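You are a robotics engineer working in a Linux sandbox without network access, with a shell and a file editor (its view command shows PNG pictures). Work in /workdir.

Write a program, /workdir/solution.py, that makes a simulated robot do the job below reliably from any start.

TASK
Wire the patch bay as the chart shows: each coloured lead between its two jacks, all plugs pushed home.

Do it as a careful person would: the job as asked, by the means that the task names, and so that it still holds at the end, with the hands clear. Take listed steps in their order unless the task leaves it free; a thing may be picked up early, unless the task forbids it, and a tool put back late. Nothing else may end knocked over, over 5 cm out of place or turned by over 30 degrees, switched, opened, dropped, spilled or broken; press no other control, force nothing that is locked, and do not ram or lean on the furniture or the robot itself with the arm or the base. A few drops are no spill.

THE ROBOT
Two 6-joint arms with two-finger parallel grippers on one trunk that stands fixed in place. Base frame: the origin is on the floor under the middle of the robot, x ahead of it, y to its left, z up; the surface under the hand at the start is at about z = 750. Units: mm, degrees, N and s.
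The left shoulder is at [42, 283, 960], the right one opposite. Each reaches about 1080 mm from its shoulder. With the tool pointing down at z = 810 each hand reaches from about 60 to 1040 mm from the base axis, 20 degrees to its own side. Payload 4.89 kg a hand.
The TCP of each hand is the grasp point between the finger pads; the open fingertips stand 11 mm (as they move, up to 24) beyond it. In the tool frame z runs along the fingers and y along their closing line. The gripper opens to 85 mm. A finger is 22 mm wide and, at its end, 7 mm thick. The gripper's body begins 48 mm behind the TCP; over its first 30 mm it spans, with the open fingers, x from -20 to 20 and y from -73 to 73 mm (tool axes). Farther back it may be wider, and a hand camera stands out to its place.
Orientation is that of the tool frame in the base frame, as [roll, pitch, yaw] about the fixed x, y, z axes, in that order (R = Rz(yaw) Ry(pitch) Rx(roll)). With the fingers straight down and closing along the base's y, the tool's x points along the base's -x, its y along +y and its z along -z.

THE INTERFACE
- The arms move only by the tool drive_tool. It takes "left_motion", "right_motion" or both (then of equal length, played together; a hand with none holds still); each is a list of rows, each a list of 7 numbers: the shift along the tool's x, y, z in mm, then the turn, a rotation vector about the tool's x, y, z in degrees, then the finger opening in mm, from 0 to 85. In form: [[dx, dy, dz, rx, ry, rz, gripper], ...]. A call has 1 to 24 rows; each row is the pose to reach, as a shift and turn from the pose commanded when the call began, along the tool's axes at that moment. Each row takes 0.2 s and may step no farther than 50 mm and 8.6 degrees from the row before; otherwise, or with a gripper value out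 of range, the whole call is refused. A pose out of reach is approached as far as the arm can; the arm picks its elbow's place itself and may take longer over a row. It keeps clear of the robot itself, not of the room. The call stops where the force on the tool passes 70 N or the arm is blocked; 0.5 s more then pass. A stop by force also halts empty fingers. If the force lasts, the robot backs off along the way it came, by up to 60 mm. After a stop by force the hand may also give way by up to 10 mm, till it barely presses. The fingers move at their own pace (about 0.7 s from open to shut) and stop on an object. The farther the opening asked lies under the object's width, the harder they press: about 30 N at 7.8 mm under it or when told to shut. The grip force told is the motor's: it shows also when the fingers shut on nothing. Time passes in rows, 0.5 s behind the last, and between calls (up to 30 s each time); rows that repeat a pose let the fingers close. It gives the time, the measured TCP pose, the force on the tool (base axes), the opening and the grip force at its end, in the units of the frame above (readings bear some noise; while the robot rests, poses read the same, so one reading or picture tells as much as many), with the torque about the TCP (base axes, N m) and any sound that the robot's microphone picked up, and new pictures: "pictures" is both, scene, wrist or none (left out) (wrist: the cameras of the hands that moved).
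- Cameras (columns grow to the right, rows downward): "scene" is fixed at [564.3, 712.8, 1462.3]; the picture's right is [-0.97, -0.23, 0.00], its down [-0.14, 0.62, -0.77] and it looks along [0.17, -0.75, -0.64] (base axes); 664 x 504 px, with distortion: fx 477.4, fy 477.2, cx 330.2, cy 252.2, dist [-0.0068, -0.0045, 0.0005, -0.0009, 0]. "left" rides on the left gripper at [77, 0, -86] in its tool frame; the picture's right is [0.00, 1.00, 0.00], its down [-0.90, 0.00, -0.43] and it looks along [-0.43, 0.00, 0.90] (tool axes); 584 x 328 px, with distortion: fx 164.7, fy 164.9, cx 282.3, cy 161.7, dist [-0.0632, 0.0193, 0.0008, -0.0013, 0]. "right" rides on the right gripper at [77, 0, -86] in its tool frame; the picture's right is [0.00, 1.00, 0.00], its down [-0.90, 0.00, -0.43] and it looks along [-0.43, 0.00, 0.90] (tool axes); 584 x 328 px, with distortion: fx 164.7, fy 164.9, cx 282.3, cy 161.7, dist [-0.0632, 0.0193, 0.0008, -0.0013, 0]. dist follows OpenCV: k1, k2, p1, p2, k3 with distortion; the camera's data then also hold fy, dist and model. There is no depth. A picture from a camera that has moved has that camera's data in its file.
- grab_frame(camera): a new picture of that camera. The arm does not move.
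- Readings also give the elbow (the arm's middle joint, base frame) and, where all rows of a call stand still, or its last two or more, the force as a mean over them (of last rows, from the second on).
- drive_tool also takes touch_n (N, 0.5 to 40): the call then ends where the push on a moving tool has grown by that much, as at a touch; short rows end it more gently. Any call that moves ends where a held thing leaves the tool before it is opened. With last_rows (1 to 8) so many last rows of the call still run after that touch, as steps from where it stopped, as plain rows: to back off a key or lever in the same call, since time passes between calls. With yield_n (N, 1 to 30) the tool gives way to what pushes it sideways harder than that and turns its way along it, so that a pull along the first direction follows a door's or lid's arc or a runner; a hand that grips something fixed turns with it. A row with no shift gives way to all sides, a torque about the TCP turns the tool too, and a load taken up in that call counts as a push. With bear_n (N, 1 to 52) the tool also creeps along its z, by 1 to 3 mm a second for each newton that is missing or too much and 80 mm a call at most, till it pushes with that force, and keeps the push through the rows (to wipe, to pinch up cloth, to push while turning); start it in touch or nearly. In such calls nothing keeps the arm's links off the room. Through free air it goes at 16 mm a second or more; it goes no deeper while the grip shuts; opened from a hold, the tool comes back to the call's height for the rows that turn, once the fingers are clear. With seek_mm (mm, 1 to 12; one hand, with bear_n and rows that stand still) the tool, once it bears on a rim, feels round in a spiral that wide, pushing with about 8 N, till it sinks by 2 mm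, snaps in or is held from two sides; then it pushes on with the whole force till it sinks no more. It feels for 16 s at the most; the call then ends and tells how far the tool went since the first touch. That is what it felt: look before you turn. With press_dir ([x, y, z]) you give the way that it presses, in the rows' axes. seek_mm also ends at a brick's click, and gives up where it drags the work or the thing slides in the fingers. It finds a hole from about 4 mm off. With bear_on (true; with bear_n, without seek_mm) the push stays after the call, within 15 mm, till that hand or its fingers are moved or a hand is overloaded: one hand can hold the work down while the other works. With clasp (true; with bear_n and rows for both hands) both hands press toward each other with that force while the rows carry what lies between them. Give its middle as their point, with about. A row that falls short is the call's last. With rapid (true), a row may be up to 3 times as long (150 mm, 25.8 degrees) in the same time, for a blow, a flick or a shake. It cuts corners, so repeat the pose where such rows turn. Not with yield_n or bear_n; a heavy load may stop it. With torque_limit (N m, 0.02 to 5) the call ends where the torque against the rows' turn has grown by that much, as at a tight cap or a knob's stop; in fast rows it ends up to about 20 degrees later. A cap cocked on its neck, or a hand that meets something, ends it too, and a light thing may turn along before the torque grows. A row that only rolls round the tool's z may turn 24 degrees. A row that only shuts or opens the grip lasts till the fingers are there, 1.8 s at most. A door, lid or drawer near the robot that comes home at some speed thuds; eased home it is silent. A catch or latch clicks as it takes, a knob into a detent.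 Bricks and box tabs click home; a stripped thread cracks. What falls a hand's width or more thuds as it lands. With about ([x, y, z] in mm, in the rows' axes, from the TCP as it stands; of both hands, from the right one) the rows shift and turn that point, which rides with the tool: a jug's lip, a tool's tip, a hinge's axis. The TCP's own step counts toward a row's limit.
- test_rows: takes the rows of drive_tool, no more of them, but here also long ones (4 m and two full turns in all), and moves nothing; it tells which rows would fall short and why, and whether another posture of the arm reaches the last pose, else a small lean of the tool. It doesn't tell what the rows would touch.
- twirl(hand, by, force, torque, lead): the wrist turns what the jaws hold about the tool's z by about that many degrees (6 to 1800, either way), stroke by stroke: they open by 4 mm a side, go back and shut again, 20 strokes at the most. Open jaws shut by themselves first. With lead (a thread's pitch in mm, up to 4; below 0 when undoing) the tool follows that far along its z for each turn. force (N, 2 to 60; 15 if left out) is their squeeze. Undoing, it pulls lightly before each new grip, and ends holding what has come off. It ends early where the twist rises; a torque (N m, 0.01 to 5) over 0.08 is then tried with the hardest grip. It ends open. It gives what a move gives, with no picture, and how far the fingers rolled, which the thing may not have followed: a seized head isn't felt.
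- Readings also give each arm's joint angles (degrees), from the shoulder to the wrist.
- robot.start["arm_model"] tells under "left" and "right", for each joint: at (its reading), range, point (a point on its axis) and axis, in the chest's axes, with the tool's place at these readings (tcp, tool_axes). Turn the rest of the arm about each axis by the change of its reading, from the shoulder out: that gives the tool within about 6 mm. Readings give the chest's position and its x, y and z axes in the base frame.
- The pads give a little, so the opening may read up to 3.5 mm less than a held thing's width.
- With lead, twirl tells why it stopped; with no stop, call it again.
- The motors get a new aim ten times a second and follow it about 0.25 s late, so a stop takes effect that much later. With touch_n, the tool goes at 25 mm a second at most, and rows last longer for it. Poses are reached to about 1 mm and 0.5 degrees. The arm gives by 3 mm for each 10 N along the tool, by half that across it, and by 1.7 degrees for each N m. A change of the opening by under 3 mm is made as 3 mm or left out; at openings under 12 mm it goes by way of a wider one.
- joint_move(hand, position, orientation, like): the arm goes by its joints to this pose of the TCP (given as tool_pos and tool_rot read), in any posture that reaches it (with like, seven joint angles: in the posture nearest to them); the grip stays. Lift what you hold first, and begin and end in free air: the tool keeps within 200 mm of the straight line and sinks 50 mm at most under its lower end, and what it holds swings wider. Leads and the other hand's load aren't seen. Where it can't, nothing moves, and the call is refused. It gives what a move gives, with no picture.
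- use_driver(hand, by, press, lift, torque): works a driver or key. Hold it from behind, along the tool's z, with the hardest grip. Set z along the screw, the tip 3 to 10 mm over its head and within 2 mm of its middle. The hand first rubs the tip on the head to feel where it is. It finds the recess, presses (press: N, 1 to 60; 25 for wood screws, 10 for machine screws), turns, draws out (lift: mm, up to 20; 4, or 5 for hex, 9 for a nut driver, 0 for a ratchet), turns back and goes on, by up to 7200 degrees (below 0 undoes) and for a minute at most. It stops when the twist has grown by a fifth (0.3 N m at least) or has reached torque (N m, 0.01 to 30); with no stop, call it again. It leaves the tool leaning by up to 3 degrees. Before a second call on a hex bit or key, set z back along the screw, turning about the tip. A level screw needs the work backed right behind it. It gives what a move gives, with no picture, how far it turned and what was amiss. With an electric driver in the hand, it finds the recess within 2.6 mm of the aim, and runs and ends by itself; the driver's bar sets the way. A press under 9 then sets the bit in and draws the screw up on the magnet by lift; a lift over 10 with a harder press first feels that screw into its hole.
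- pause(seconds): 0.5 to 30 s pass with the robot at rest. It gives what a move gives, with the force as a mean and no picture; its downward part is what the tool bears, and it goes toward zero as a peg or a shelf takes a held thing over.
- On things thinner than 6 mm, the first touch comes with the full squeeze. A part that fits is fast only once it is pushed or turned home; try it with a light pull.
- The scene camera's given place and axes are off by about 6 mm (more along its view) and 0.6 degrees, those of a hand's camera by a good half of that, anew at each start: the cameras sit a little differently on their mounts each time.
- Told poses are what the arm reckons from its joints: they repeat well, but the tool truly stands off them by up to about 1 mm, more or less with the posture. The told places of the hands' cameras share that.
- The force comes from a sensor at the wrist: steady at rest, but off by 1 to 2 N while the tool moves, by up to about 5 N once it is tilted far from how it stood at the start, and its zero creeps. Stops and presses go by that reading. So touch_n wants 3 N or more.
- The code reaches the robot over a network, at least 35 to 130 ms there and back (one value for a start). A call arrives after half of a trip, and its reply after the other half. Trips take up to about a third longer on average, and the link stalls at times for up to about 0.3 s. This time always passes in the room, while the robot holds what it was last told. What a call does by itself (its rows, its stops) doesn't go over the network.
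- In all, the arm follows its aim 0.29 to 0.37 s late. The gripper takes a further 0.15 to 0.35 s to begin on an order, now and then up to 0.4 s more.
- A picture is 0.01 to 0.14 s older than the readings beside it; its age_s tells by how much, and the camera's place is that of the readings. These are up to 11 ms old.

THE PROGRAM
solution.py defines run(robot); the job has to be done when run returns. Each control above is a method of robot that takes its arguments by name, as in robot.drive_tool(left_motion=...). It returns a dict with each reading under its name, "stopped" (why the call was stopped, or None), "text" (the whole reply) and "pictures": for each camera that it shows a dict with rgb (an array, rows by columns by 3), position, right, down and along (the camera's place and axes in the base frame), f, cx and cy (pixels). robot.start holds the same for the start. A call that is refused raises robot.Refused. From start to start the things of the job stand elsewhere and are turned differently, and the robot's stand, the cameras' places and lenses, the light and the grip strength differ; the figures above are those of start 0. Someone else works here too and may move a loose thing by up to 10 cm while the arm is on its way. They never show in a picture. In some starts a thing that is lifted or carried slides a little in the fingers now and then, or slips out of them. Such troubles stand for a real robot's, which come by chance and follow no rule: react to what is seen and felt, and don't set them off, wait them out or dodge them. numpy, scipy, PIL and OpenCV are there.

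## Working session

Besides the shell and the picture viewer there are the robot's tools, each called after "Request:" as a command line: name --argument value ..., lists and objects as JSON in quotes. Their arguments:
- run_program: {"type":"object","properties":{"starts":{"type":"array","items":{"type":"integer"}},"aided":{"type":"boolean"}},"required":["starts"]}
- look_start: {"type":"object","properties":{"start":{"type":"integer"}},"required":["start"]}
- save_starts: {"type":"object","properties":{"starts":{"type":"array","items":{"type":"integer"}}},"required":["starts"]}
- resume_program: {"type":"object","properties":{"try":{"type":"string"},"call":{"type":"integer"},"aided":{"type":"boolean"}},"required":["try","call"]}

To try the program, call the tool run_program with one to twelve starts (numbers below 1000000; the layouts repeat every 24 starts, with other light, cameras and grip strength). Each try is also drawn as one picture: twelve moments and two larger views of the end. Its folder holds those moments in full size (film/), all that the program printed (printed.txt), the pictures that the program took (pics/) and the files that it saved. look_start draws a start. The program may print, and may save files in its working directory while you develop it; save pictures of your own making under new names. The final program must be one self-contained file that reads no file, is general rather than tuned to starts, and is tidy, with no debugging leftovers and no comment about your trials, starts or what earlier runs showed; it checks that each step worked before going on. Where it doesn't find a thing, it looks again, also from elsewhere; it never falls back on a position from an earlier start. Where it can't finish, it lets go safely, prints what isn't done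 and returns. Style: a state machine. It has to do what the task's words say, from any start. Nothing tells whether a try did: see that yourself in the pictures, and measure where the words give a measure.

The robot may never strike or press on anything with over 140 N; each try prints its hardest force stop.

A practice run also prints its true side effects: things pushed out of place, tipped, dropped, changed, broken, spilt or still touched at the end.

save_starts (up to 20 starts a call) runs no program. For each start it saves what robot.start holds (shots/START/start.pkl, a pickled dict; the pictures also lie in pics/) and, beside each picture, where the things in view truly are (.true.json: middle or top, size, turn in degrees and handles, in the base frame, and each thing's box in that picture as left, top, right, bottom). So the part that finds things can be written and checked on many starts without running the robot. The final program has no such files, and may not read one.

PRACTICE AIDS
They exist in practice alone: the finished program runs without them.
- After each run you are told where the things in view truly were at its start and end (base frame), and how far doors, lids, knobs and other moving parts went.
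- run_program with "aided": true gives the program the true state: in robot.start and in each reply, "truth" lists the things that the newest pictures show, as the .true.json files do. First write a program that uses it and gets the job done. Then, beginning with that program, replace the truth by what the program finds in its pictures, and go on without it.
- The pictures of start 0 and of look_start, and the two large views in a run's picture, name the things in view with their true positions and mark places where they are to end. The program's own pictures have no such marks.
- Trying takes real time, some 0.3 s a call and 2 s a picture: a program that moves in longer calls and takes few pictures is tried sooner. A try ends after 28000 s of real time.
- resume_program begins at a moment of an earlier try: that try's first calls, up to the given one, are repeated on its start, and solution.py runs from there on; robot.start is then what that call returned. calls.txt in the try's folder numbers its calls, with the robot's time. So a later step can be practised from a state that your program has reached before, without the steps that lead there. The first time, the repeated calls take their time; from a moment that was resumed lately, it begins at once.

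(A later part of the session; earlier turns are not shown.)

```bash
cd /workdir; cat parts/a_base.py parts/b_hand.py parts/c_view.py
```

```text
"""Wire the patch bay as its chart shows."""
import collections
import contextlib
import dataclasses
import functools
import itertools

import cv2
import numpy as np
from scipy import ndimage, optimize, sparse
from scipy.sparse import csgraph
from scipy.spatial import ConvexHull, cKDTree
from scipy.spatial.transform import Rotation

# ---------------------------------------------------------------- parts (mm)

UP = np.array([0.0, 0.0, 1.0])
TABLE_Z = 750.0
BAY_HEIGHT, BAY_HALF = 52.0, np.array([178.0, 68.0])
COLUMNS, PITCH, ROW_GAP = 8, 40.0, 64.0
OUT, IN = 0, 1
JACKS = list(itertools.product((OUT, IN), range(COLUMNS)))
BARREL_R, BARREL_HALF, SHAFT, CONE = 7.0, 16.0, 30.0, 12.0
TIP = BARREL_HALF + SHAFT
CORD_R, CORD_LENGTH = 2.5, 260.0
PANEL_Z = TABLE_Z + BAY_HEIGHT
CHART_WIDTH, CHART_LENGTH, CHART_LEAN = 420.0, 300.0, 30.0
CHART_PITCH, CHART_ROWS = 43.8, (221.0, 152.0)
CAMERA_AT = np.array([77.0, 0.0, -86.0])
CAMERA_TILT = 25.4


class Setback(Exception):
    """A step did not work; the lead is looked at afresh."""


# ------------------------------------------------------------------ geometry

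def unit(v):
    v = np.asarray(v, float)
    return v / np.maximum(np.linalg.norm(v, axis=-1, keepdims=True), 1e-12)


def dot(a, b):
    return np.sum(a * b, axis=-1)


def flat(v):
    return np.asarray(v, float) * [1.0, 1.0, 0.0]


def heading(degrees):
    a = np.radians(degrees)
    return np.stack([np.cos(a), np.sin(a), np.zeros_like(a)], -1)


def bearing(v):
    return np.degrees(np.arctan2(v[..., 1], v[..., 0]))


def wrap(degrees, low=-180.0):
    return (degrees - low) % 360.0 + low


def angle_between(a, b):
    return np.degrees(np.arccos(np.clip(dot(unit(a), unit(b)), -1.0, 1.0)))


def spin(vector_degrees):
    return Rotation.from_rotvec(vector_degrees, degrees=True).as_matrix()


def spin_of(matrix):
    return Rotation.from_matrix(matrix).as_rotvec(degrees=True)


def frame(z, x):
    """Axes (as columns) with the given z and an x as near as possible to the given one."""
    z, x = np.broadcast_arrays(unit(z), np.asarray(x, float))
    x = unit(x - z * dot(x, z)[..., None])
    return np.stack([x, np.cross(z, x), z], -1)


def segment_distance(points, a, b):
    d = b - a
    t = np.clip(dot(points - a, d) / np.maximum(dot(d, d), 1e-9), 0.0, 1.0)
    return np.linalg.norm(points - a - t[..., None] * d, axis=-1)


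def turned(R, vectors):
    return np.einsum("...ij,...j->...i", R, vectors)


def ramp(v, low, high):
    return np.clip((v - low) / (high - low), 0.0, 1.0)


class Box:
    def __init__(self, centre, axes, half):
        self.centre, self.axes, self.half = np.asarray(centre, float), axes, np.asarray(half, float)

    def distance(self, points):
        q = np.abs((points - self.centre) @ self.axes) - self.half
        beyond = np.maximum(q, 0.0)
        deepest = np.maximum(np.maximum(q[..., 0], q[..., 1]), q[..., 2])
        return np.sqrt(np.einsum("...i,...i->...", beyond, beyond)) + np.minimum(deepest, 0.0)

    def rim(self, spacing):
        """Points round the edge of the face that the box's third axis points to."""
        corners = self.half * np.array([[-1, -1, 1], [1, -1, 1], [1, 1, 1], [-1, 1, 1], [-1, -1, 1]])
        sides = [np.linspace(a, b, int(np.linalg.norm(b - a) / spacing), endpoint=False)
                 for a, b in zip(corners, corners[1:])]
        return self.centre + np.concatenate(sides) @ self.axes.T


# ---------------------------------------------------------------- kinematics

class Kinematics:
    """Closed-form kinematics of one arm with its elbow up, from the robot's own arm model."""

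    def __init__(self, start, hand):
        model = start["arm_model"][hand]
        chest = np.array(start["chest axes"], float).T
        origin = np.array(start["chest position"], float)
        self.used = [i for i, axis in enumerate(model["axis"]) if np.linalg.norm(axis) > 0.5]
        self.at = np.array(model["at"], float)[self.used]
        self.limits = np.array(model["range"], float)[self.used]
        point = np.array(model["point"], float)[self.used] @ chest.T + origin
        axis = unit(np.array(model["axis"], float)[self.used] @ chest.T)
        tcp = chest @ model["tcp"] + origin
        tool = chest @ np.array(model["tool_axes"], float).T
        self.base = point[0]
        pitch = unit(flat(axis[1]))
        ahead = np.cross(pitch, UP)
        self.upper = np.hypot((point[2] - point[1]) @ ahead, point[2][2] - point[1][2])
        self.fore = np.hypot((point[3] - point[2]) @ ahead, point[3][2] - point[2][2])
        self.hand_length = abs((tcp - point[4]) @ tool[:, 2])
        wrist = tcp - self.hand_length * tool[:, 2]
        self.offset = (wrist - self.base) @ pitch
        self.wrist_link = np.linalg.norm(wrist - point[4])
        self.link_sign = np.sign(np.cross(tool[:, 2], pitch) @ (wrist - point[4]))
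        self.signs = np.sign([axis[0] @ UP, axis[1] @ pitch, axis[2] @ pitch, axis[3] @ pitch,
                              axis[4] @ np.cross(pitch, tool[:, 2]), axis[5] @ tool[:, 2]])
        self.zero = self._angles(tcp, tool)[0]

    def _angles(self, p, R):
        """Geometric joint angles, spare reach and the places of elbow, both wrist knuckles and wrist."""
        z = R[..., 2]
        wrist = p - self.hand_length * z
        w = wrist - self.base
        span = np.maximum(np.hypot(w[..., 0], w[..., 1]), abs(self.offset) + 1.0)
        swing = bearing(w) - np.degrees(np.arcsin(self.offset / span))
        ahead = heading(swing)
        pitch = np.cross(UP, ahead)
        link = unit(np.cross(z, pitch)) * self.link_sign
        knuckle = wrist - self.wrist_link * link
        r, h = dot(knuckle - self.base, ahead), knuckle[..., 2] - self.base[2]
        d = np.hypot(r, h)
        bend = np.arccos(np.clip((d * d - self.upper ** 2 - self.fore ** 2)
                                 / (2 * self.upper * self.fore), -1.0, 1.0))
        lift = np.arctan2(r, h) - np.arctan2(self.fore * np.sin(bend), self.upper + self.fore * np.cos(bend))
        nod = np.arctan2(dot(link, ahead), link[..., 2]) - lift - bend
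        roll = np.degrees(np.arctan2(dot(R[..., 0], np.cross(z, link)), dot(R[..., 0], link)))
        angles = np.stack([swing, np.degrees(lift), np.degrees(bend), np.degrees(nod),
                           angle_between(z, pitch), roll], -1)
        elbow = self.base + self.upper * (np.sin(lift)[..., None] * ahead + np.cos(lift)[..., None] * UP)
        joints = np.stack([elbow, knuckle - self.offset * pitch, knuckle, wrist], -2)
        return angles, self.upper + self.fore - d, joints

    def solve(self, p, R):
        """Joint readings, the room left to the nearest limit (below 0: out of reach) and joint places."""
        angles, spare, joints = self._angles(np.asarray(p, float), R)
        q = wrap(self.at + self.signs * (angles - self.zero), self.limits.mean(1) - 180.0)
        room = np.minimum(q - self.limits[:, 0], self.limits[:, 1] - q).min(-1) - 2.0
        upright = np.minimum(angles[..., 4], 180.0 - angles[..., 4]) - 18.0
        return q, np.minimum(np.minimum(room, upright), spare - 6.0), joints

    def pose(self, q):
        """TCP and tool axes at the given joint readings."""
        swing, lift, bend, nod, side, roll = np.moveaxis(self.zero + self.signs * (q - self.at), -1, 0)
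        ahead = heading(swing)
        pitch = np.cross(UP, ahead)

        def leaning(degrees):
            a = np.radians(degrees)[..., None]
            return np.sin(a) * ahead + np.cos(a) * UP

        s, r = np.radians(side)[..., None], np.radians(roll)[..., None]
        link = leaning(lift + bend + nod)
        z = np.cos(s) * pitch + np.sin(s) * np.cross(pitch, link) * self.link_sign
        p = (self.base + self.upper * leaning(lift) + self.fore * leaning(lift + bend) + self.offset * pitch
             + self.wrist_link * link + self.hand_length * z)
        return p, frame(z, np.cos(r) * link + np.sin(r) * np.cross(z, link))


# ---------------------------------------------------------- shape of the hand

def fingertip_reach(opening):
    """How far the fingertips stand beyond the TCP."""
    return np.sqrt(57.5 ** 2 - (opening / 2 - 5.7) ** 2) - 33.2


def hand_parts(opening):
    """Convex parts of the hand in tool axes, each as eight corners."""
    h, tip = opening / 2, fingertip_reach(opening)
    crank = np.radians(-7.0 + 52.0 * (1 - opening / 85))
    knee = np.array([30.6 + 31.5 * np.cos(crank), -83.5 + 31.5 * np.sin(crank)])

    def slab(x_low, y_low, z_low, x_high, y_high, z_high):
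        return np.array([[sx * x, y, z] for x, ys, z in ((x_low, y_low, z_low), (x_high, y_high, z_high))
                         for sx in (-1, 1) for y in ys])

    finger = [slab(11, (h, h + 8), tip, 11, (h, h + 11), tip - 32),
              slab(11, (h, h + 11), tip - 32, 13.5, (h, h + 31), tip - 47),
              slab(19.5, (h + 1, h + 15), tip - 38, 19.5, (6, 20), -80),
              slab(13.5, (h + 18, h + 32), tip - 47, 12, (knee[0] - 8, knee[0] + 7), knee[1]),
              slab(14, (20, knee[0] + 7), knee[1], 14, (20, 40), -92)]
    palm = [slab(20, (-38, 38), -64, 34, (-38, 38), -82), slab(34, (-38, 38), -82, 38, (-38, 38), -142)]
    return finger + [part * [1, -1, 1] for part in finger] + palm


def camera_body():
    """The hand camera's housing and its stalk, in tool axes."""
    axes = spin([0.0, -CAMERA_TILT, 0.0])
    housing = [CAMERA_AT + axes @ [x, y, z] for z in (3, -28) for x in (-22, 22) for y in (-22, 22)]
    stalk = [[x + dx, y, z] for x, z in ((80, -112), (36, -135)) for dx in (-10, 10) for y in (-10, 10)]
    return [np.array(housing), np.array(stalk, float)]


class HandShape:
    """Distances to the hand in tool axes. The gap between the fingers counts as part of it."""
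    LOW, HIGH, STEP, FAR = np.array([-80.0, -104.0, -190.0]), np.array([150.0, 104.0, 64.0]), 2.0, 36.0

    def __init__(self, opening):
        gap = [[x, y, z] for x in (-11, 11) for y in (-opening / 2, opening / 2) for z in (fingertip_reach(opening), -64)]
        parts = hand_parts(opening) + camera_body()
        self.corners = np.unique(np.concatenate(parts).round(1), axis=0)
        self.field = np.full(self._cell(self.HIGH) + 1, self.FAR, np.float32)
        for part in parts + [np.array(gap, float)]:
            low = np.maximum(self._cell(part.min(0) - self.FAR), 1)
            high = np.minimum(self._cell(part.max(0) + self.FAR), np.array(self.field.shape) - 1)
            x, y, z = (self.LOW[k] + self.STEP * np.arange(low[k], high[k], dtype=np.float32) for k in range(3))
            planes = np.unique(ConvexHull(part).equations.round(4), axis=0)
            faces = functools.reduce(np.maximum, (a * x[:, None, None] + b * y[:, None] + c * z + d for a, b, c, d in planes))
            beyond = [np.maximum(np.maximum(part[:, k].min() - v, v - part[:, k].max()), 0.0) for k, v in enumerate((x, y, z))]
            bounds = np.sqrt(beyond[0][:, None, None] ** 2 + beyond[1][:, None] ** 2 + beyond[2] ** 2)
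            block = self.field[low[0]:high[0], low[1]:high[1], low[2]:high[2]]
            np.minimum(block, np.where(bounds > 0, np.maximum(faces, bounds), faces), out=block)

    def _cell(self, points):
        return np.rint((points - self.LOW) / self.STEP).astype(np.int32)

    def distance(self, points):
        cell = np.clip(self._cell(points), 0, np.array(self.field.shape, np.int32) - 1)
        return self.field[cell[..., 0], cell[..., 1], cell[..., 2]]


hand_shape = functools.lru_cache(maxsize=None)(HandShape)


def arm_links(base, joints, p, R):
    """The arm's links as (one end, other end, radius, number of balls that fill it)."""
    elbow, outer, inner, wrist = np.moveaxis(joints, -2, 0)
    side, z = unit(inner - outer), R[..., 2]
    return [(base + 138 * side, elbow + 138 * side, 60.0, 5), (elbow, elbow + 160 * side, 62.0, 3),
            (elbow, outer, 45.0, 8), (outer - 30 * side, inner, 48.0, 4),
            (inner + 30 * unit(inner - wrist), wrist, 48.0, 4), (wrist - 30 * z, p - 150 * z, 45.0, 4)]


def link_balls(links):
    centres = [a + (b - a) * t for a, b, _, count in links for t in np.linspace(0, 1, count)]
    return np.stack(centres, -2), np.concatenate([[radius] * count for _, _, radius, count in links])

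# ------------------------------------------------------------------- pictures

MAT_TINT = np.array([0.905, 1.0, 0.81])
HUES = {"red": (3, 9), "orange": (25, 8), "yellow": (47, 10), "green": (135, 22),
        "blue": (218, 20), "purple": (278, 25)}
COLOURS = list(HUES) + ["white"]
CAMERA_AXES = spin([0.0, -CAMERA_TILT, 0.0]) @ np.array([[0, -1.0, 0], [1, 0, 0], [0, 0, 1]])


def mat_pixels(hsv):
    return (hsv[..., 0] > 60) & (hsv[..., 0] < 170) & (hsv[..., 1] > 0.08) & (hsv[..., 1] < 0.4) & (hsv[..., 2] > 0.14)


class Camera:
    """What is learnt of one camera: its colour cast and how it truly sits on its mount."""

    def __init__(self, name, picture):
        self.name = name
        self.mount = np.zeros(6)
        self.gain, self.mat_level, self.mat_share = np.ones(3, np.float32), 0.45, 0.0
        self.balance(picture["rgb"])

    def balance(self, rgb):
        smooth = cv2.blur(rgb.astype(np.float32) / 255, (7, 7))
        mat = mat_pixels(cv2.cvtColor(smooth, cv2.COLOR_RGB2HSV))
        if mat.mean() > 0.05:
            tint = np.median(smooth[mat] / smooth[mat][:, 1:2], axis=0)
            self.mat_level = float(np.median(smooth[mat][:, 1]))
            if mat.mean() > 0.6 * self.mat_share:
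                self.gain, self.mat_share = (MAT_TINT / tint).astype(np.float32), max(mat.mean(), self.mat_share)


class View:
    """One picture, with its geometry and the colours found in it."""

    def __init__(self, camera, picture, opening=None):
        self.camera = camera
        camera.balance(picture["rgb"])
        self.rgb = picture["rgb"].astype(np.float32) / 255 * camera.gain
        self.mat_level = camera.mat_level
        self.grey = self.rgb.mean(-1)
        self.hsv = cv2.cvtColor(cv2.GaussianBlur(self.rgb, (0, 0), 0.6), cv2.COLOR_RGB2HSV)
        self.told_place = np.array(picture["position"], float)
        self.told_axes = frame(picture["along"], picture["right"])
        self.focal = np.array([picture["f"], picture.get("fy", picture["f"])], float)
        self.centre = np.array([picture["cx"], picture["cy"]], float)
        self.dist = np.array(picture.get("dist", np.zeros(5)), float)
        self.masks, self.layers = {}, {}
        self.on_chart = self.on_bay = np.zeros(self.grey.shape, np.float32)
        self.clear = np.ones(self.grey.shape, np.float32)
        if opening is not None:
            self._blank_fingers(opening)

    def _blank_fingers(self, opening):
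        axes, place = CAMERA_AXES @ spin(self.camera.mount[3:]), CAMERA_AT + CAMERA_AXES @ self.camera.mount[:3]
        blocked = np.zeros(self.grey.shape, np.uint8)
        for part in hand_parts(opening):
            local = (part - place) @ axes
            local[:, 2] = np.maximum(local[:, 2], 12.0)
            corners = local[:, :2] / local[:, 2:]
            corners = np.where(np.linalg.norm(corners, axis=1, keepdims=True) < 2, self._pixels(local),
                               self.centre + 0.95 * self.focal * corners)
            cv2.fillConvexPoly(blocked, cv2.convexHull(corners.round().astype(np.int32)), 1)
        dark = cv2.dilate((self.hsv[..., 2] < 0.22).astype(np.uint8), np.ones((3, 3), np.uint8))
        blocked = cv2.erode(blocked, np.ones((5, 5), np.uint8)) | cv2.dilate(blocked, np.ones((9, 9), np.uint8)) & dark
        self.clear[blocked > 0] = 0.0

    def pose(self, mount=None):
        mount = self.camera.mount if mount is None else mount
        return self.told_place + self.told_axes @ mount[:3], self.told_axes @ spin(mount[3:])

    def _pixels(self, local):
        xy = np.clip(local[..., :2] / np.maximum(local[..., 2:], 1e-3), -2.6, 2.6)
        x, y = xy[..., 0], xy[..., 1]
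        k1, k2, p1, p2, k3 = self.dist
        r = x * x + y * y
        scale = np.maximum(1 + r * (k1 + r * (k2 + r * k3)), 0.8)
        bent = np.stack([x * scale + 2 * p1 * x * y + p2 * (r + 2 * x * x),
                         y * scale + p1 * (r + 2 * y * y) + 2 * p2 * x * y], -1)
        return np.where(local[..., 2:] > 1.0, bent * self.focal + self.centre, -1e4)

    def project(self, points, mount=None):
        place, axes = self.pose(mount)
        return self._pixels((np.asarray(points, float) - place) @ axes)

    def cover(self, points, border=2):
        """The pixels that a convex body with these points on it covers."""
        place, axes = self.pose()
        local = (points - place) @ axes
        local = local[np.linalg.norm(local[:, :2], axis=1) < 2.6 * local[:, 2]]
        covered = np.zeros(self.grey.shape, np.uint8)
        if len(local) > 2:
            cv2.fillConvexPoly(covered, cv2.convexHull(self._pixels(local).round().astype(np.int32)), 1)
        return cv2.dilate(covered, np.ones((2 * border + 1,) * 2, np.uint8)).astype(np.float32)

    def sample(self, points, *images):
        """The images' values where the points show; 0 outside the picture."""
        uv = self.project(points).astype(np.float32)
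        shape, count = uv.shape[:-1], uv[..., 0].size
        uv = np.pad(uv.reshape(-1, 2), ((0, -count % 256), (0, 0))).reshape(-1, 256, 2)
        values = [cv2.remap(image, uv, None, cv2.INTER_LINEAR).reshape((-1,) + image.shape[2:])[:count]
                  .reshape(shape + image.shape[2:]) for image in images]
        return values[0] if len(values) == 1 else values

    def mask(self, colour):
        """How well each pixel fits a lead's colour, from 0 to 1."""
        if colour not in self.masks:
            hue, saturation, value = np.moveaxis(self.hsv, -1, 0)
            if colour == "white":
                red, green, blue = np.moveaxis(cv2.GaussianBlur(self.rgb, (0, 0), 0.6), -1, 0)
                level = np.minimum(np.minimum(red, green), blue) / self.mat_level
                above = cv2.morphologyEx(level, cv2.MORPH_TOPHAT, cv2.getStructuringElement(cv2.MORPH_ELLIPSE, (29, 29)))
                greenness = 1 - (red + blue) / np.maximum(2 * green, 0.02)
                fit = ramp(above, 0.15, 0.55) * ramp(saturation, 0.32, 0.22) * ramp(greenness, 0.125, 0.085)
            else:
                middle, width = HUES[colour]
                chroma = saturation * value / (value + 0.03)
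                fit = ramp(np.abs(wrap(hue - middle)), 1.5 * width, width) * ramp(value, 0.05, 0.11)
                fit = fit * (ramp(chroma, 0.26, 0.46) if colour == "green" else ramp(chroma, 0.16, 0.46))
            self.masks[colour] = fit.astype(np.float32)
        return self.masks[colour]

    def layer(self, colour, low=False):
        """A colour's mask and where it can be trusted; `low` is for things on the table, which the bay may hide."""
        if (colour, low) not in self.layers:
            others = np.max([self.mask(other) for other in HUES if other != colour], axis=0)
            solid = cv2.erode(others, np.ones((3, 3), np.uint8))
            known = self.clear * (1 - self.on_chart) * (1 - low * self.on_bay) * ramp(solid, 0.9, 0.6)
            self.layers[colour, low] = np.dstack([cv2.GaussianBlur(self.mask(colour), (0, 0), 0.7), known]).astype(np.float32)
        return self.layers[colour, low]


def plane_grid(centre, axes, half, step):
    """Points on a plane; the first index runs along axes[:, 0], the second along axes[:, 1]."""
    a, b = (np.arange(-round(h / step), round(h / step) + 1) * step for h in half)
    return centre + a[:, None, None] * axes[:, 0] + b[None, :, None] * axes[:, 1]
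```

```bash
cd /workdir; cat parts/d_room.py parts/e_leads.py
```

```text
# ------------------------------------------------------------- table and bay

class Table:
    """The green top. Its axes point away from the robot and to the left; a wall runs along its right edge."""

    def __init__(self, views):
        step = 5.0
        grid = plane_grid(np.array([600.0, 0.0, TABLE_Z]), np.eye(3), (1100, 1400), step)
        green = np.zeros(grid.shape[:2], bool)
        for view in views:
            hsv = cv2.cvtColor(cv2.blur(view.rgb, (3, 3)), cv2.COLOR_RGB2HSV)
            mat = mat_pixels(hsv) & (hsv[..., 1] > 0.13) & (np.abs(hsv[..., 0] - 95) < 25)
            place = view.pose()[0]
            steep = np.linalg.norm(flat(grid - place), axis=-1) < 2.2 * (place[2] - TABLE_Z)
            green |= ndimage.binary_opening((view.sample(grid, mat * view.clear) > 0.5) & steep, np.ones((5, 5)))
        labels, count = ndimage.label(ndimage.binary_closing(green, np.ones((9, 9))))
        if count == 0:
            raise Setback("the table is not in view")
        points = grid[labels == 1 + np.argmax(np.bincount(labels.ravel())[1:])]

        def extent(yaw):
            local = points @ frame(UP, heading(yaw))
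            return np.percentile(local[:, :2], [0.3, 99.7], axis=0) + [[-4.0], [4.0]]

        def edge_sharpness(yaw):
            local = points @ frame(UP, heading(yaw))
            counts = [np.histogram(local[:, k], np.arange(-2000, 2000, 10.0))[0] for k in (0, 1)]
            return sum(np.sum(np.diff(ndimage.gaussian_filter1d(c.astype(float), 1.5)) ** 2) for c in counts)

        facing = bearing(points.mean(0))
        yaw = max(facing + np.arange(-44, 45, 0.5), key=edge_sharpness)
        self.axes = frame(UP, heading(yaw))
        (self.front, self.right), (self.back, self.left) = extent(yaw)

    def point(self, depth, side, height=0.0):
        return self.axes @ [depth, side, TABLE_Z + height]

    def block(self, depths, sides, heights):
        low, high = (self.point(*corner) for corner in zip(depths, sides, heights))
        return Box((low + high) / 2, self.axes, np.abs((high - low) @ self.axes) / 2)

    def surroundings(self):
        """The top, the wall on the right with the board that hangs on it, and the things kept along the back."""
        far = 3000.0
        return [self.block((-far, far), (-far, far), (-far, 0.0)),
                self.block((-far, far), (-far, self.right + 12), (-far, far)),
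                self.block((self.front - 345, self.front + 345), (-far, self.right + 70), (242.0, far)),
                self.block((self.front + 660, far), (-far, far), (-far, 280.0))]

    def margin(self, points):
        """Distance to the nearest edge, below 0 off the table."""
        depth, side, _ = np.moveaxis(points @ self.axes, -1, 0)
        return np.min([depth - self.front, self.back - depth, side - self.right, self.left - side], axis=0)


def ring_response(image, step):
    """Peaks at bright rings with a dark hole, in a top view with `step` mm a pixel."""
    n = int(12 / step)
    radius = np.hypot(*np.mgrid[-n:n + 1, -n:n + 1]) * step
    level = np.sqrt(np.maximum(image, 0.0))

    def zone(weight):
        return cv2.filter2D(level, -1, (weight / weight.sum()).astype(np.float32))

    hole = zone(ramp(radius, 3.5, 2.0))
    ring = ramp(np.abs(radius - 6.2), 2.4, 1.2)
    around = zone(ramp(np.abs(radius - 11.0), 1.8, 0.8))
    y, x = np.mgrid[-n:n + 1, -n:n + 1]
    halves = [zone(ring * (side >= 0)) for side in (x, -x, y, -y)]
    return 0.5 * (np.min(halves, axis=0) + zone(ring)) - 0.6 * hole - 0.4 * around


class Bay:
    """The patch bay. Its axes run along the rows to the right, from the IN row to the OUT row, and up."""

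    def __init__(self, centre, yaw):
        self.centre, self.yaw = np.array(centre, float), float(yaw)

    @property
    def axes(self):
        return frame(UP, heading(self.yaw))

    def jack(self, jack):
        row, column = jack
        return self.centre + self.axes @ [(column - (COLUMNS - 1) / 2) * PITCH, (0.5 - row) * ROW_GAP, 0.0]

    def jacks(self):
        return np.array([self.jack(j) for j in JACKS])

    def box(self):
        return Box(self.centre - UP * BAY_HEIGHT / 2, self.axes, np.r_[BAY_HALF, BAY_HEIGHT / 2])


def match_pattern(layers, pattern, yaws, edge):
    """Slides a weighted pattern of (layer, cell offset, weight) over top views: (cell, yaw, strength)."""
    n = len(layers[0]) - 2 * edge
    best = (None, 0.0, -np.inf)
    for yaw in yaws:
        total = np.zeros((n, n), np.float32)
        for layer, offset, weight in pattern(yaw):
            i, j = np.round(offset[:2]).astype(int) + edge
            total += weight * layers[layer][i:i + n, j:j + n]
        i, j = np.unravel_index(np.argmax(total), total.shape)
        if total[i, j] > best[2]:
            best = ((i + edge, j + edge), yaw, float(total[i, j]))
    return best


def search_bay(view, centre, half, yaws, step=2.0):
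    """Best match of the jack pattern in one view: (bay, strength)."""
    grid = plane_grid(flat(centre) + UP * PANEL_Z, np.eye(3), (half + 180, half + 180), step)
    grey, clear = view.sample(grid, view.grey, view.clear)
    response = np.clip(ring_response(grey, step), -0.02, 0.1) * (cv2.erode(clear, np.ones((9, 9))) > 0.9)
    cell, yaw, strength = match_pattern(
        [cv2.GaussianBlur(response, (0, 0), 0.8)],
        lambda yaw: [(0, jack / step, 1 / len(JACKS)) for jack in Bay(np.zeros(3), yaw).jacks()], yaws, int(180 / step))
    return Bay(grid[cell], yaw), strength


def sight_jacks(view, bay, reach=5.0, skip=()):
    """The open jacks that show clearly near their expected places: [(view, jack, pixel)]."""
    step, found = 0.5, []
    place = view.pose()[0]
    for jack in JACKS:
        way = bay.jack(jack) - place
        if jack in skip or angle_between(way, -UP) > 58 or np.linalg.norm(way) > 340:
            continue
        grid = plane_grid(bay.jack(jack), bay.axes, (reach + 12, reach + 12), step)
        grey, clear = view.sample(grid, view.grey, view.clear)
        response = ring_response(grey, step)[24:-24, 24:-24]
        i, j = np.unravel_index(np.argmax(response), response.shape)
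        inside = 0 < i < len(response) - 1 and 0 < j < len(response) - 1
        if not inside or response[i, j] < 0.1 or clear[i + 4:i + 45, j + 4:j + 45].min() < 0.9:
            continue
        shift = [0.5 * (a - c) / (a - 2 * b + c - 1e-9) for a, b, c in (response[i - 1:i + 2, j], response[i, j - 1:j + 2])]
        found.append((view, jack, view.project(grid[i + 24, j + 24] + step * bay.axes[:, :2] @ shift)))
    return found


def fit_bay(sightings, bay, camera=None):
    """The bay's pose that explains the sightings; with a camera given, that camera's mount is fitted too."""
    groups = [(view, list(group)) for view, group in itertools.groupby(sightings, key=lambda s: s[0])]
    slack = np.r_[0.8, 0.8, 0.8, 0.15, 0.15, 0.15]

    def misfit(x):
        trial = Bay(bay.centre + x[:3], bay.yaw + x[3])
        parts = [x[:4] / [30.0, 30.0, 0.2, 5.0], x[4:10] / np.r_[3.5, 3.5, 3.5, 0.4, 0.4, 0.4]]
        for k, (view, group) in enumerate(groups):
            own = x[10 + 6 * k:16 + 6 * k]
            mount = (x[4:10] if view.camera is camera else view.camera.mount) + own * slack
            error = view.project([trial.jack(jack) for _, jack, _ in group], mount) - [pixel for _, _, pixel in group]
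            parts += [np.arcsinh(error.ravel() / 0.4), own * 2.0]
        return np.concatenate(parts)

    x = optimize.least_squares(misfit, np.zeros(10 + 6 * len(groups))).x
    if camera is not None:
        camera.mount = x[4:10]
    return Bay(bay.centre + flat(x[:3]), bay.yaw + x[3])


# ---------------------------------------------------------------------- chart

class Chart:
    """The leaning chart. Its axes run to the right, up its face and out of it."""

    def __init__(self, foot, yaw):
        self.foot, self.yaw = np.array(foot, float), float(yaw)
        self.axes = frame(UP, heading(yaw)) @ spin([90.0 - CHART_LEAN, 0.0, 0.0])

    def spot(self, row, column):
        return self.foot + self.axes @ [(column - (COLUMNS - 1) / 2) * CHART_PITCH, CHART_ROWS[row], 0.0]

    def pattern(self):
        """The printed jacks count for a place, the paper between them against it."""
        spots = [(row, self.spot(row, column), 1 / len(JACKS)) for row, column in JACKS]
        return spots + [(row, self.spot(row, column - 0.5), -1 / len(JACKS))
                        for row in (OUT, IN) for column in range(COLUMNS + 1)]

    def box(self, border=0.0):
        """The board with the stand behind it."""
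        return Box(self.foot + self.axes @ [0.0, CHART_LENGTH / 2, -100.0], self.axes,
                   np.array([CHART_WIDTH / 2, CHART_LENGTH / 2, 100.0]) + border)

    def read(self, view):
        """The wiring {colour: its two jacks}, or None if this view does not show it beyond doubt."""
        patch = plane_grid(np.zeros(3), self.axes, (2.0, 2.0), 2.0).reshape(-1, 3)
        wiring = {}
        for row, column in JACKS:
            spot = self.spot(row, column) + patch
            beside = np.concatenate([self.spot(row, column + side) + patch for side in (-0.5, 0.5)])
            if view.sample(np.concatenate([spot, beside]), view.clear).min() < 0.9:
                return None
            fits = {colour: view.sample(spot, view.mask(colour)).mean() for colour in HUES}
            colour = max(fits, key=fits.get)
            if fits[colour] < 0.4:
                shade = view.sample(spot, view.grey).mean() / max(np.median(view.sample(beside, view.grey)), 0.01)
                colour = "white" if shade > 0.9 else None
            if colour:
                wiring.setdefault(colour, []).append((row, column))
        return wiring if wiring and all(len(jacks) == 2 for jacks in wiring.values()) else None


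def ink(view):
    return cv2.GaussianBlur(np.max([view.mask(colour) for colour in HUES], axis=0), (0, 0), 1.6) * view.clear


def search_chart(view, centre, half, yaws, step=3.0):
    """Best match of the printed jack map in one view: (chart, strength)."""
    grid = plane_grid(flat(centre) + UP * TABLE_Z, np.eye(3), (half + 240, half + 240), step)
    image = ink(view)
    layers = [view.sample(grid + UP * Chart(np.zeros(3), 0.0).spot(row, 0)[2], image) for row in (OUT, IN)]
    cell, yaw, strength = match_pattern(
        layers, lambda yaw: [(row, spot / step, weight) for row, spot, weight in Chart(np.zeros(3), yaw).pattern()],
        yaws, int(240 / step))
    return Chart(grid[cell], yaw), strength


# ------------------------------------------------------------ plugs and leads

LYING_Z = TABLE_Z + BARREL_R


def beads(points, radii):
    """Balls that stand for a thin thing: rows of x, y, z and radius."""
    points = np.reshape(points, (-1, 3))
    return np.c_[points, np.broadcast_to(radii, len(points))]


NO_BEADS = beads(np.zeros((0, 3)), 0.0)


class Plug:
    """The middle of a plug's barrel and the direction of its tip."""

    def __init__(self, centre, axis, score=1.0):
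        self.centre, self.axis, self.score = np.array(centre, float), unit(axis), float(score)

    def at(self, along):
        return self.centre + np.multiply.outer(along, self.axis)

    def beads(self):
        return beads(self.at([-25, -19, -11, -4, 4, 11, 22, 32, 42]), [4.5, 5, 7, 7, 7, 7, 3.2, 3.2, 3.2])

    def distance(self, points):
        return segment_distance(points, self.at(-BARREL_HALF - CONE), self.at(TIP))


def seated_plug(bay, jack):
    return Plug(bay.jack(jack) + UP * BARREL_HALF, -UP)


def arch(first, second, doubt=9.0):
    """Where the cord between two standing plugs should run; the beads swell with the doubt about it."""
    t = np.linspace(0, 1, 27)[:, None]
    a, b = first.at(-BARREL_HALF - CONE), second.at(-BARREL_HALF - CONE)
    curves = [(1 - t) ** 3 * a + 3 * t * (1 - t) ** 2 * (a - k * first.axis) + 3 * t * t * (1 - t) * (b - k * second.axis)
              + t ** 3 * b for k in range(40, 200, 8)]
    curve = min(curves, key=lambda c: abs(np.linalg.norm(np.diff(c, axis=0), axis=1).sum() - CORD_LENGTH))
    run = np.r_[0.0, np.cumsum(np.linalg.norm(np.diff(curve, axis=0), axis=1))]
    even = np.stack([np.interp(t[:, 0] * run[-1], run, curve[:, k]) for k in range(3)], -1)
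    return beads(even, CORD_R + doubt * np.sin(np.pi * t[:, 0]) ** 2)


# A plug's outline: along its axis, across it, which end face bulges there, the outward normal, and a weight.
OUTLINE = np.array([(along, side * BARREL_R, 0, 0, side, 1.0) for along in (-13, -6.5, 0, 6.5, 13) for side in (-1, 1)]
                   + [(along, side * 4.5, 0, 0, side, 0.8) for along in (-21, -27) for side in (-1, 1)]
                   + [(BARREL_HALF, side * across, 1, 1, 0, 1.0) for across in (4.2, 5.2) for side in (-1, 1)]
                   + [(-BARREL_HALF, side * 6.3, -1, -1, 0, 0.5) for side in (-1, 1)])


def outline_fit(view, colour, centres, axes, reach, low):
    """How well plugs at these poses explain one view (0 to 1), and how much of their outline it shows."""
    eye = view.pose()[0]
    ray = unit(centres - eye)
    across = unit(np.cross(axes, ray))
    onward = np.cross(ray, across)
    along, side, face, normal_onward, normal_across, weight = OUTLINE.T
    bulge = np.abs(dot(axes, ray))[:, None] * face * np.sqrt(BARREL_R ** 2 - side ** 2)
    edge = (centres[:, None] + axes[:, None] * along[:, None] + across[:, None] * side[:, None]
            + onward[:, None] * bulge[..., None])
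    pixel = np.linalg.norm(centres - eye, axis=1) / view.focal[0]
    step = ((onward[:, None] * normal_onward[:, None] + across[:, None] * normal_across[:, None])
            * np.maximum(reach, 1.7 * pixel)[:, None, None])
    ends = centres[:, None] + axes[:, None] * np.array([[-33.0], [-10.0], [0.0], [10.0], [36.0], [54.0]])
    values = view.sample(np.concatenate([edge - step, edge + step, ends], 1), view.layer(colour, low))
    (inside, outside, ends), n = np.split(values, [len(side), 2 * len(side)], axis=1), weight.sum()
    seen = np.minimum(inside[..., 1], outside[..., 1]) * weight
    cord, body, past = ends[:, 0, 0] * ends[:, 0, 1], ends[:, 1:4], ends[:, 4:, 0] * ends[:, 4:, 1]
    hollow = ((1 - body[..., 0]) * body[..., 1]).mean(1)
    fit = (dot(seen, inside[..., 0] - outside[..., 0]) / n + 0.08 * cord - 0.3 * hollow
           - 0.08 * past @ ([0.0, 2.0] if colour == "white" else [1.0, 1.0]))
    return fit, seen.sum(1) / n


def plug_scores(views, colour, centres, axes, reach=0.0, low=False):
    fits, seen = np.mean([outline_fit(view, colour, centres, axes, reach, low) for view in views], axis=0)
    return fits / (0.4 + 0.6 * seen)


def refine_plug(views, colour, plug, lying=False, spread=3.0, rounds=11):
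    """Moves the plug to where it fits the views best; a lying plug stays flat on the table."""
    chance = np.random.default_rng(0)
    free = np.array([1.0, 1.0, 0.0 if lying else 1.0])
    centre, axis = plug.centre, unit(plug.axis * free)
    if lying:
        centre = flat(centre) + UP * LYING_Z
    for k in range(rounds):
        size = spread * (0.12 / spread) ** (k / (rounds - 1))
        centres = centre + chance.normal(size=(120, 3)) * size * free
        axes = unit(axis + chance.normal(size=(120, 3)) * size / 14 * free)
        best = np.argsort(plug_scores(views, colour, centres, axes, size, lying))[-12:]
        centre, axis = centres[best].mean(0), unit(axes[best].mean(0))
    return Plug(centre, axis, plug_scores(views, colour, centre[None], axis[None], low=lying)[0])


def stoutness(view, colour, spots, low):
    """How far the colour round each spot is as thick as a barrel, and whether the view shows the spot."""
    layer = view.layer(colour, low)
    inner = cv2.distanceTransform((layer[..., 0] > 0.4).astype(np.uint8), cv2.DIST_L2, 3)
    depth, known = np.moveaxis(view.sample(spots, np.dstack([inner, layer[..., 1]])), -1, 0)
    radius = depth * np.linalg.norm(spots - view.pose()[0], axis=-1) / view.focal[0]
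    return ramp(radius, 1.5, 7.0) * known, known


def spread_out(points, merit, spacing, count):
    """Indices of the best points that keep their spacing from one another."""
    left, chosen = np.argsort(-merit), []
    spacing = np.broadcast_to(spacing, len(points))
    while len(left) and len(chosen) < count:
        chosen.append(left[0])
        left = left[np.linalg.norm(points[left] - points[left[0]], axis=1) > spacing[left[0]]]
    return np.array(chosen, int)


def sphere(count):
    height = np.linspace(-1, 1, count)
    return heading(np.arange(count) * 137.508) * np.sqrt(1 - height ** 2)[:, None] + UP * height[:, None]


def find_plugs(views, colour, spots, lying):
    """The plugs of a colour whose barrels lie near some of the spots, the clearest first."""
    stout, known = np.sum([stoutness(view, colour, spots, lying) for view in views], axis=0)
    merit = stout / (0.7 * known + 0.3 * len(views))
    spots, merit = spots[merit > 0.3], merit[merit > 0.3]
    ways = heading(np.arange(0.0, 360.0, 8.0)) if lying else sphere(260)
    axes, shifts = np.repeat(ways, 3, axis=0), np.tile([-7.0, 0.0, 7.0], len(ways))[:, None]
    guesses = []
    for spot in spots[spread_out(spots, merit, 7.0, 14)]:
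        scores = plug_scores(views, colour, spot + axes * shifts, axes, 3.5, lying)
        best = np.argmax(scores)
        guesses.append(Plug(spot + axes[best] * shifts[best], axes[best], scores[best]))
    plugs = []
    for guess in sorted(guesses, key=lambda g: -g.score)[:7]:
        if guess.score > 0.2 and all(np.linalg.norm(guess.centre - plug.centre) > 8 or dot(guess.axis, plug.axis) < 0.8
                                     for plug in plugs):
            plugs.append(refine_plug(views, colour, guess, lying))
    found = []
    for plug in sorted(plugs, key=lambda p: -p.score):
        if plug.score > 0.35 and all(other.distance(plug.centre) > 10 for other in found):
            found.append(plug)
    return found


def settle_plug(views, colour, plug, spread=2.0):
    """Refines a plug on the table, which lies flat unless the views clearly show it raised."""
    lying = refine_plug(views, colour, plug, True, spread)
    if len(views) < 2:
        return lying
    raised = refine_plug(views, colour, plug, False, spread)
    flat_score = plug_scores(views, colour, lying.centre[None], lying.axis[None])[0]
    lifted = raised.centre[2] > LYING_Z + 1.5 and raised.score > flat_score + 0.05
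    return raised if lifted else lying


def trace_lead(views, colour, floor, step):
    """Beads along the lead that shows over a grid just above the table (NaN where none can lie)."""
    heights, usable = np.arange(TABLE_Z + CORD_R, TABLE_Z + 42.0, 1.5), np.isfinite(floor[..., 0])
    middle, found = floor[usable].mean(0), NO_BEADS
    for view in sorted(views, key=lambda v: angle_between(v.pose()[0] - middle, UP)):
        eye, fit = view.pose()[0], np.zeros(usable.shape)
        fit[usable] = view.sample(floor[usable], view.layer(colour, True)).prod(-1)
        filled = ndimage.binary_opening(fit > 0.3, np.ones((2, 2))) if step < 3 else fit > 0.3
        if not filled.any():
            continue
        radius = (ndimage.distance_transform_edt(filled) - 0.5) * step
        merit = radius + 6.0 * ndimage.gaussian_filter(fit, 2.5 / step)
        ridge = filled & (merit > ndimage.maximum_filter(merit, 3) - 1.2)
        chosen = spread_out(floor[ridge], merit[ridge], np.maximum(radius[ridge] + 1.5, 6.5), 200)
        spots, radii = floor[ridge][chosen], np.clip(radius[ridge][chosen] - 1.0, CORD_R, BARREL_R)
        rays = eye + (spots - eye)[:, None] * ((heights - eye[2]) / (middle[2] - eye[2]))[:, None]
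        agreement, known = np.zeros((2,) + rays.shape[:2])
        for other in views:
            if other is not view:
                layer = other.layer(colour, True)
                own, shown = np.moveaxis(other.sample(rays, cv2.GaussianBlur(layer, (0, 0), 0.8)), -1, 0)
                agreement, known = agreement + own * shown, known + shown
        agreement = (agreement + 0.25 * 0.3) / (known + 0.25)
        neighbours = np.exp(-0.5 * (np.linalg.norm(spots[:, None] - spots, axis=-1) / 9.0) ** 2)
        smooth = neighbours @ agreement / neighbours.sum(1, keepdims=True) - 0.003 * np.abs(heights - LYING_Z)
        best = np.arange(len(spots)), np.argmax(smooth, axis=1)
        new = beads(rays[best], radii)
        explained = segment_distance(found[:, None, :3], rays[:, 0], rays[:, -1]) < found[:, 3:] + 4.0
        found = np.concatenate([found, new[(agreement[best] > 0.2) & ~explained.any(0)]])
    if len(found) == 0:
        return found
    gaps = np.linalg.norm(found[:, None, :3] - found[:, :3], axis=-1)
    labels = csgraph.connected_components(gaps < 20.0)[1]
    sizes = np.bincount(labels, found[:, 3] / CORD_R)
    near = gaps[labels == np.argmax(sizes)].min(0) < 55.0
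    return found[np.isin(labels, labels[near]) & (sizes[labels] > 6.5)]


def lying_plugs(views, colour, trace):
    """The plugs of a traced lead, as far as they can be made out."""
    stout = flat(trace[trace[:, 3] > 3.5, :3]) + UP * LYING_Z
    if len(stout) == 0:
        return []
    spots = (stout[:, None] + plane_grid(np.zeros(3), np.eye(3), (3, 3), 3.0).reshape(-1, 3)).reshape(-1, 3)
    plugs = [settle_plug(views, colour, plug) for plug in find_plugs(views, colour, spots, True)[:2]]
    return [plug for plug in plugs if plug.score > 0.5]


class Lead:
    """A lead on the table: beads along its cord, and its plugs as far as they were made out."""

    def __init__(self, cord, plugs=()):
        self.plugs = list(plugs)
        for plug in self.plugs:
            cord = cord[plug.distance(cord[:, :3]) > BARREL_R + 4]
        self.cord = cord
        self.beads = np.concatenate([cord] + [plug.beads() for plug in self.plugs])
        self.middle = self.beads[:, :3].mean(0)


def crossings_over(view, upper, lower, points):
    """How much of the upper lead, at the given points on it, shows with the lower one on both its sides."""
    ways = heading(np.arange(0.0, 180.0, 12.0))
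    near = points[:, None] + plane_grid(np.zeros(3), np.eye(3), (3.0, 3.0), 1.5).reshape(-1, 3)
    own = view.sample(near, view.mask(upper))
    sides = [view.sample(near[..., None, None, :] + sign * ways[:, None] * np.array([[6.0], [9.0], [12.0]]),
                         view.mask(lower)) for sign in (-1, 1)]
    return float(np.sum(own * np.minimum(*sides).max((-1, -2))))
```

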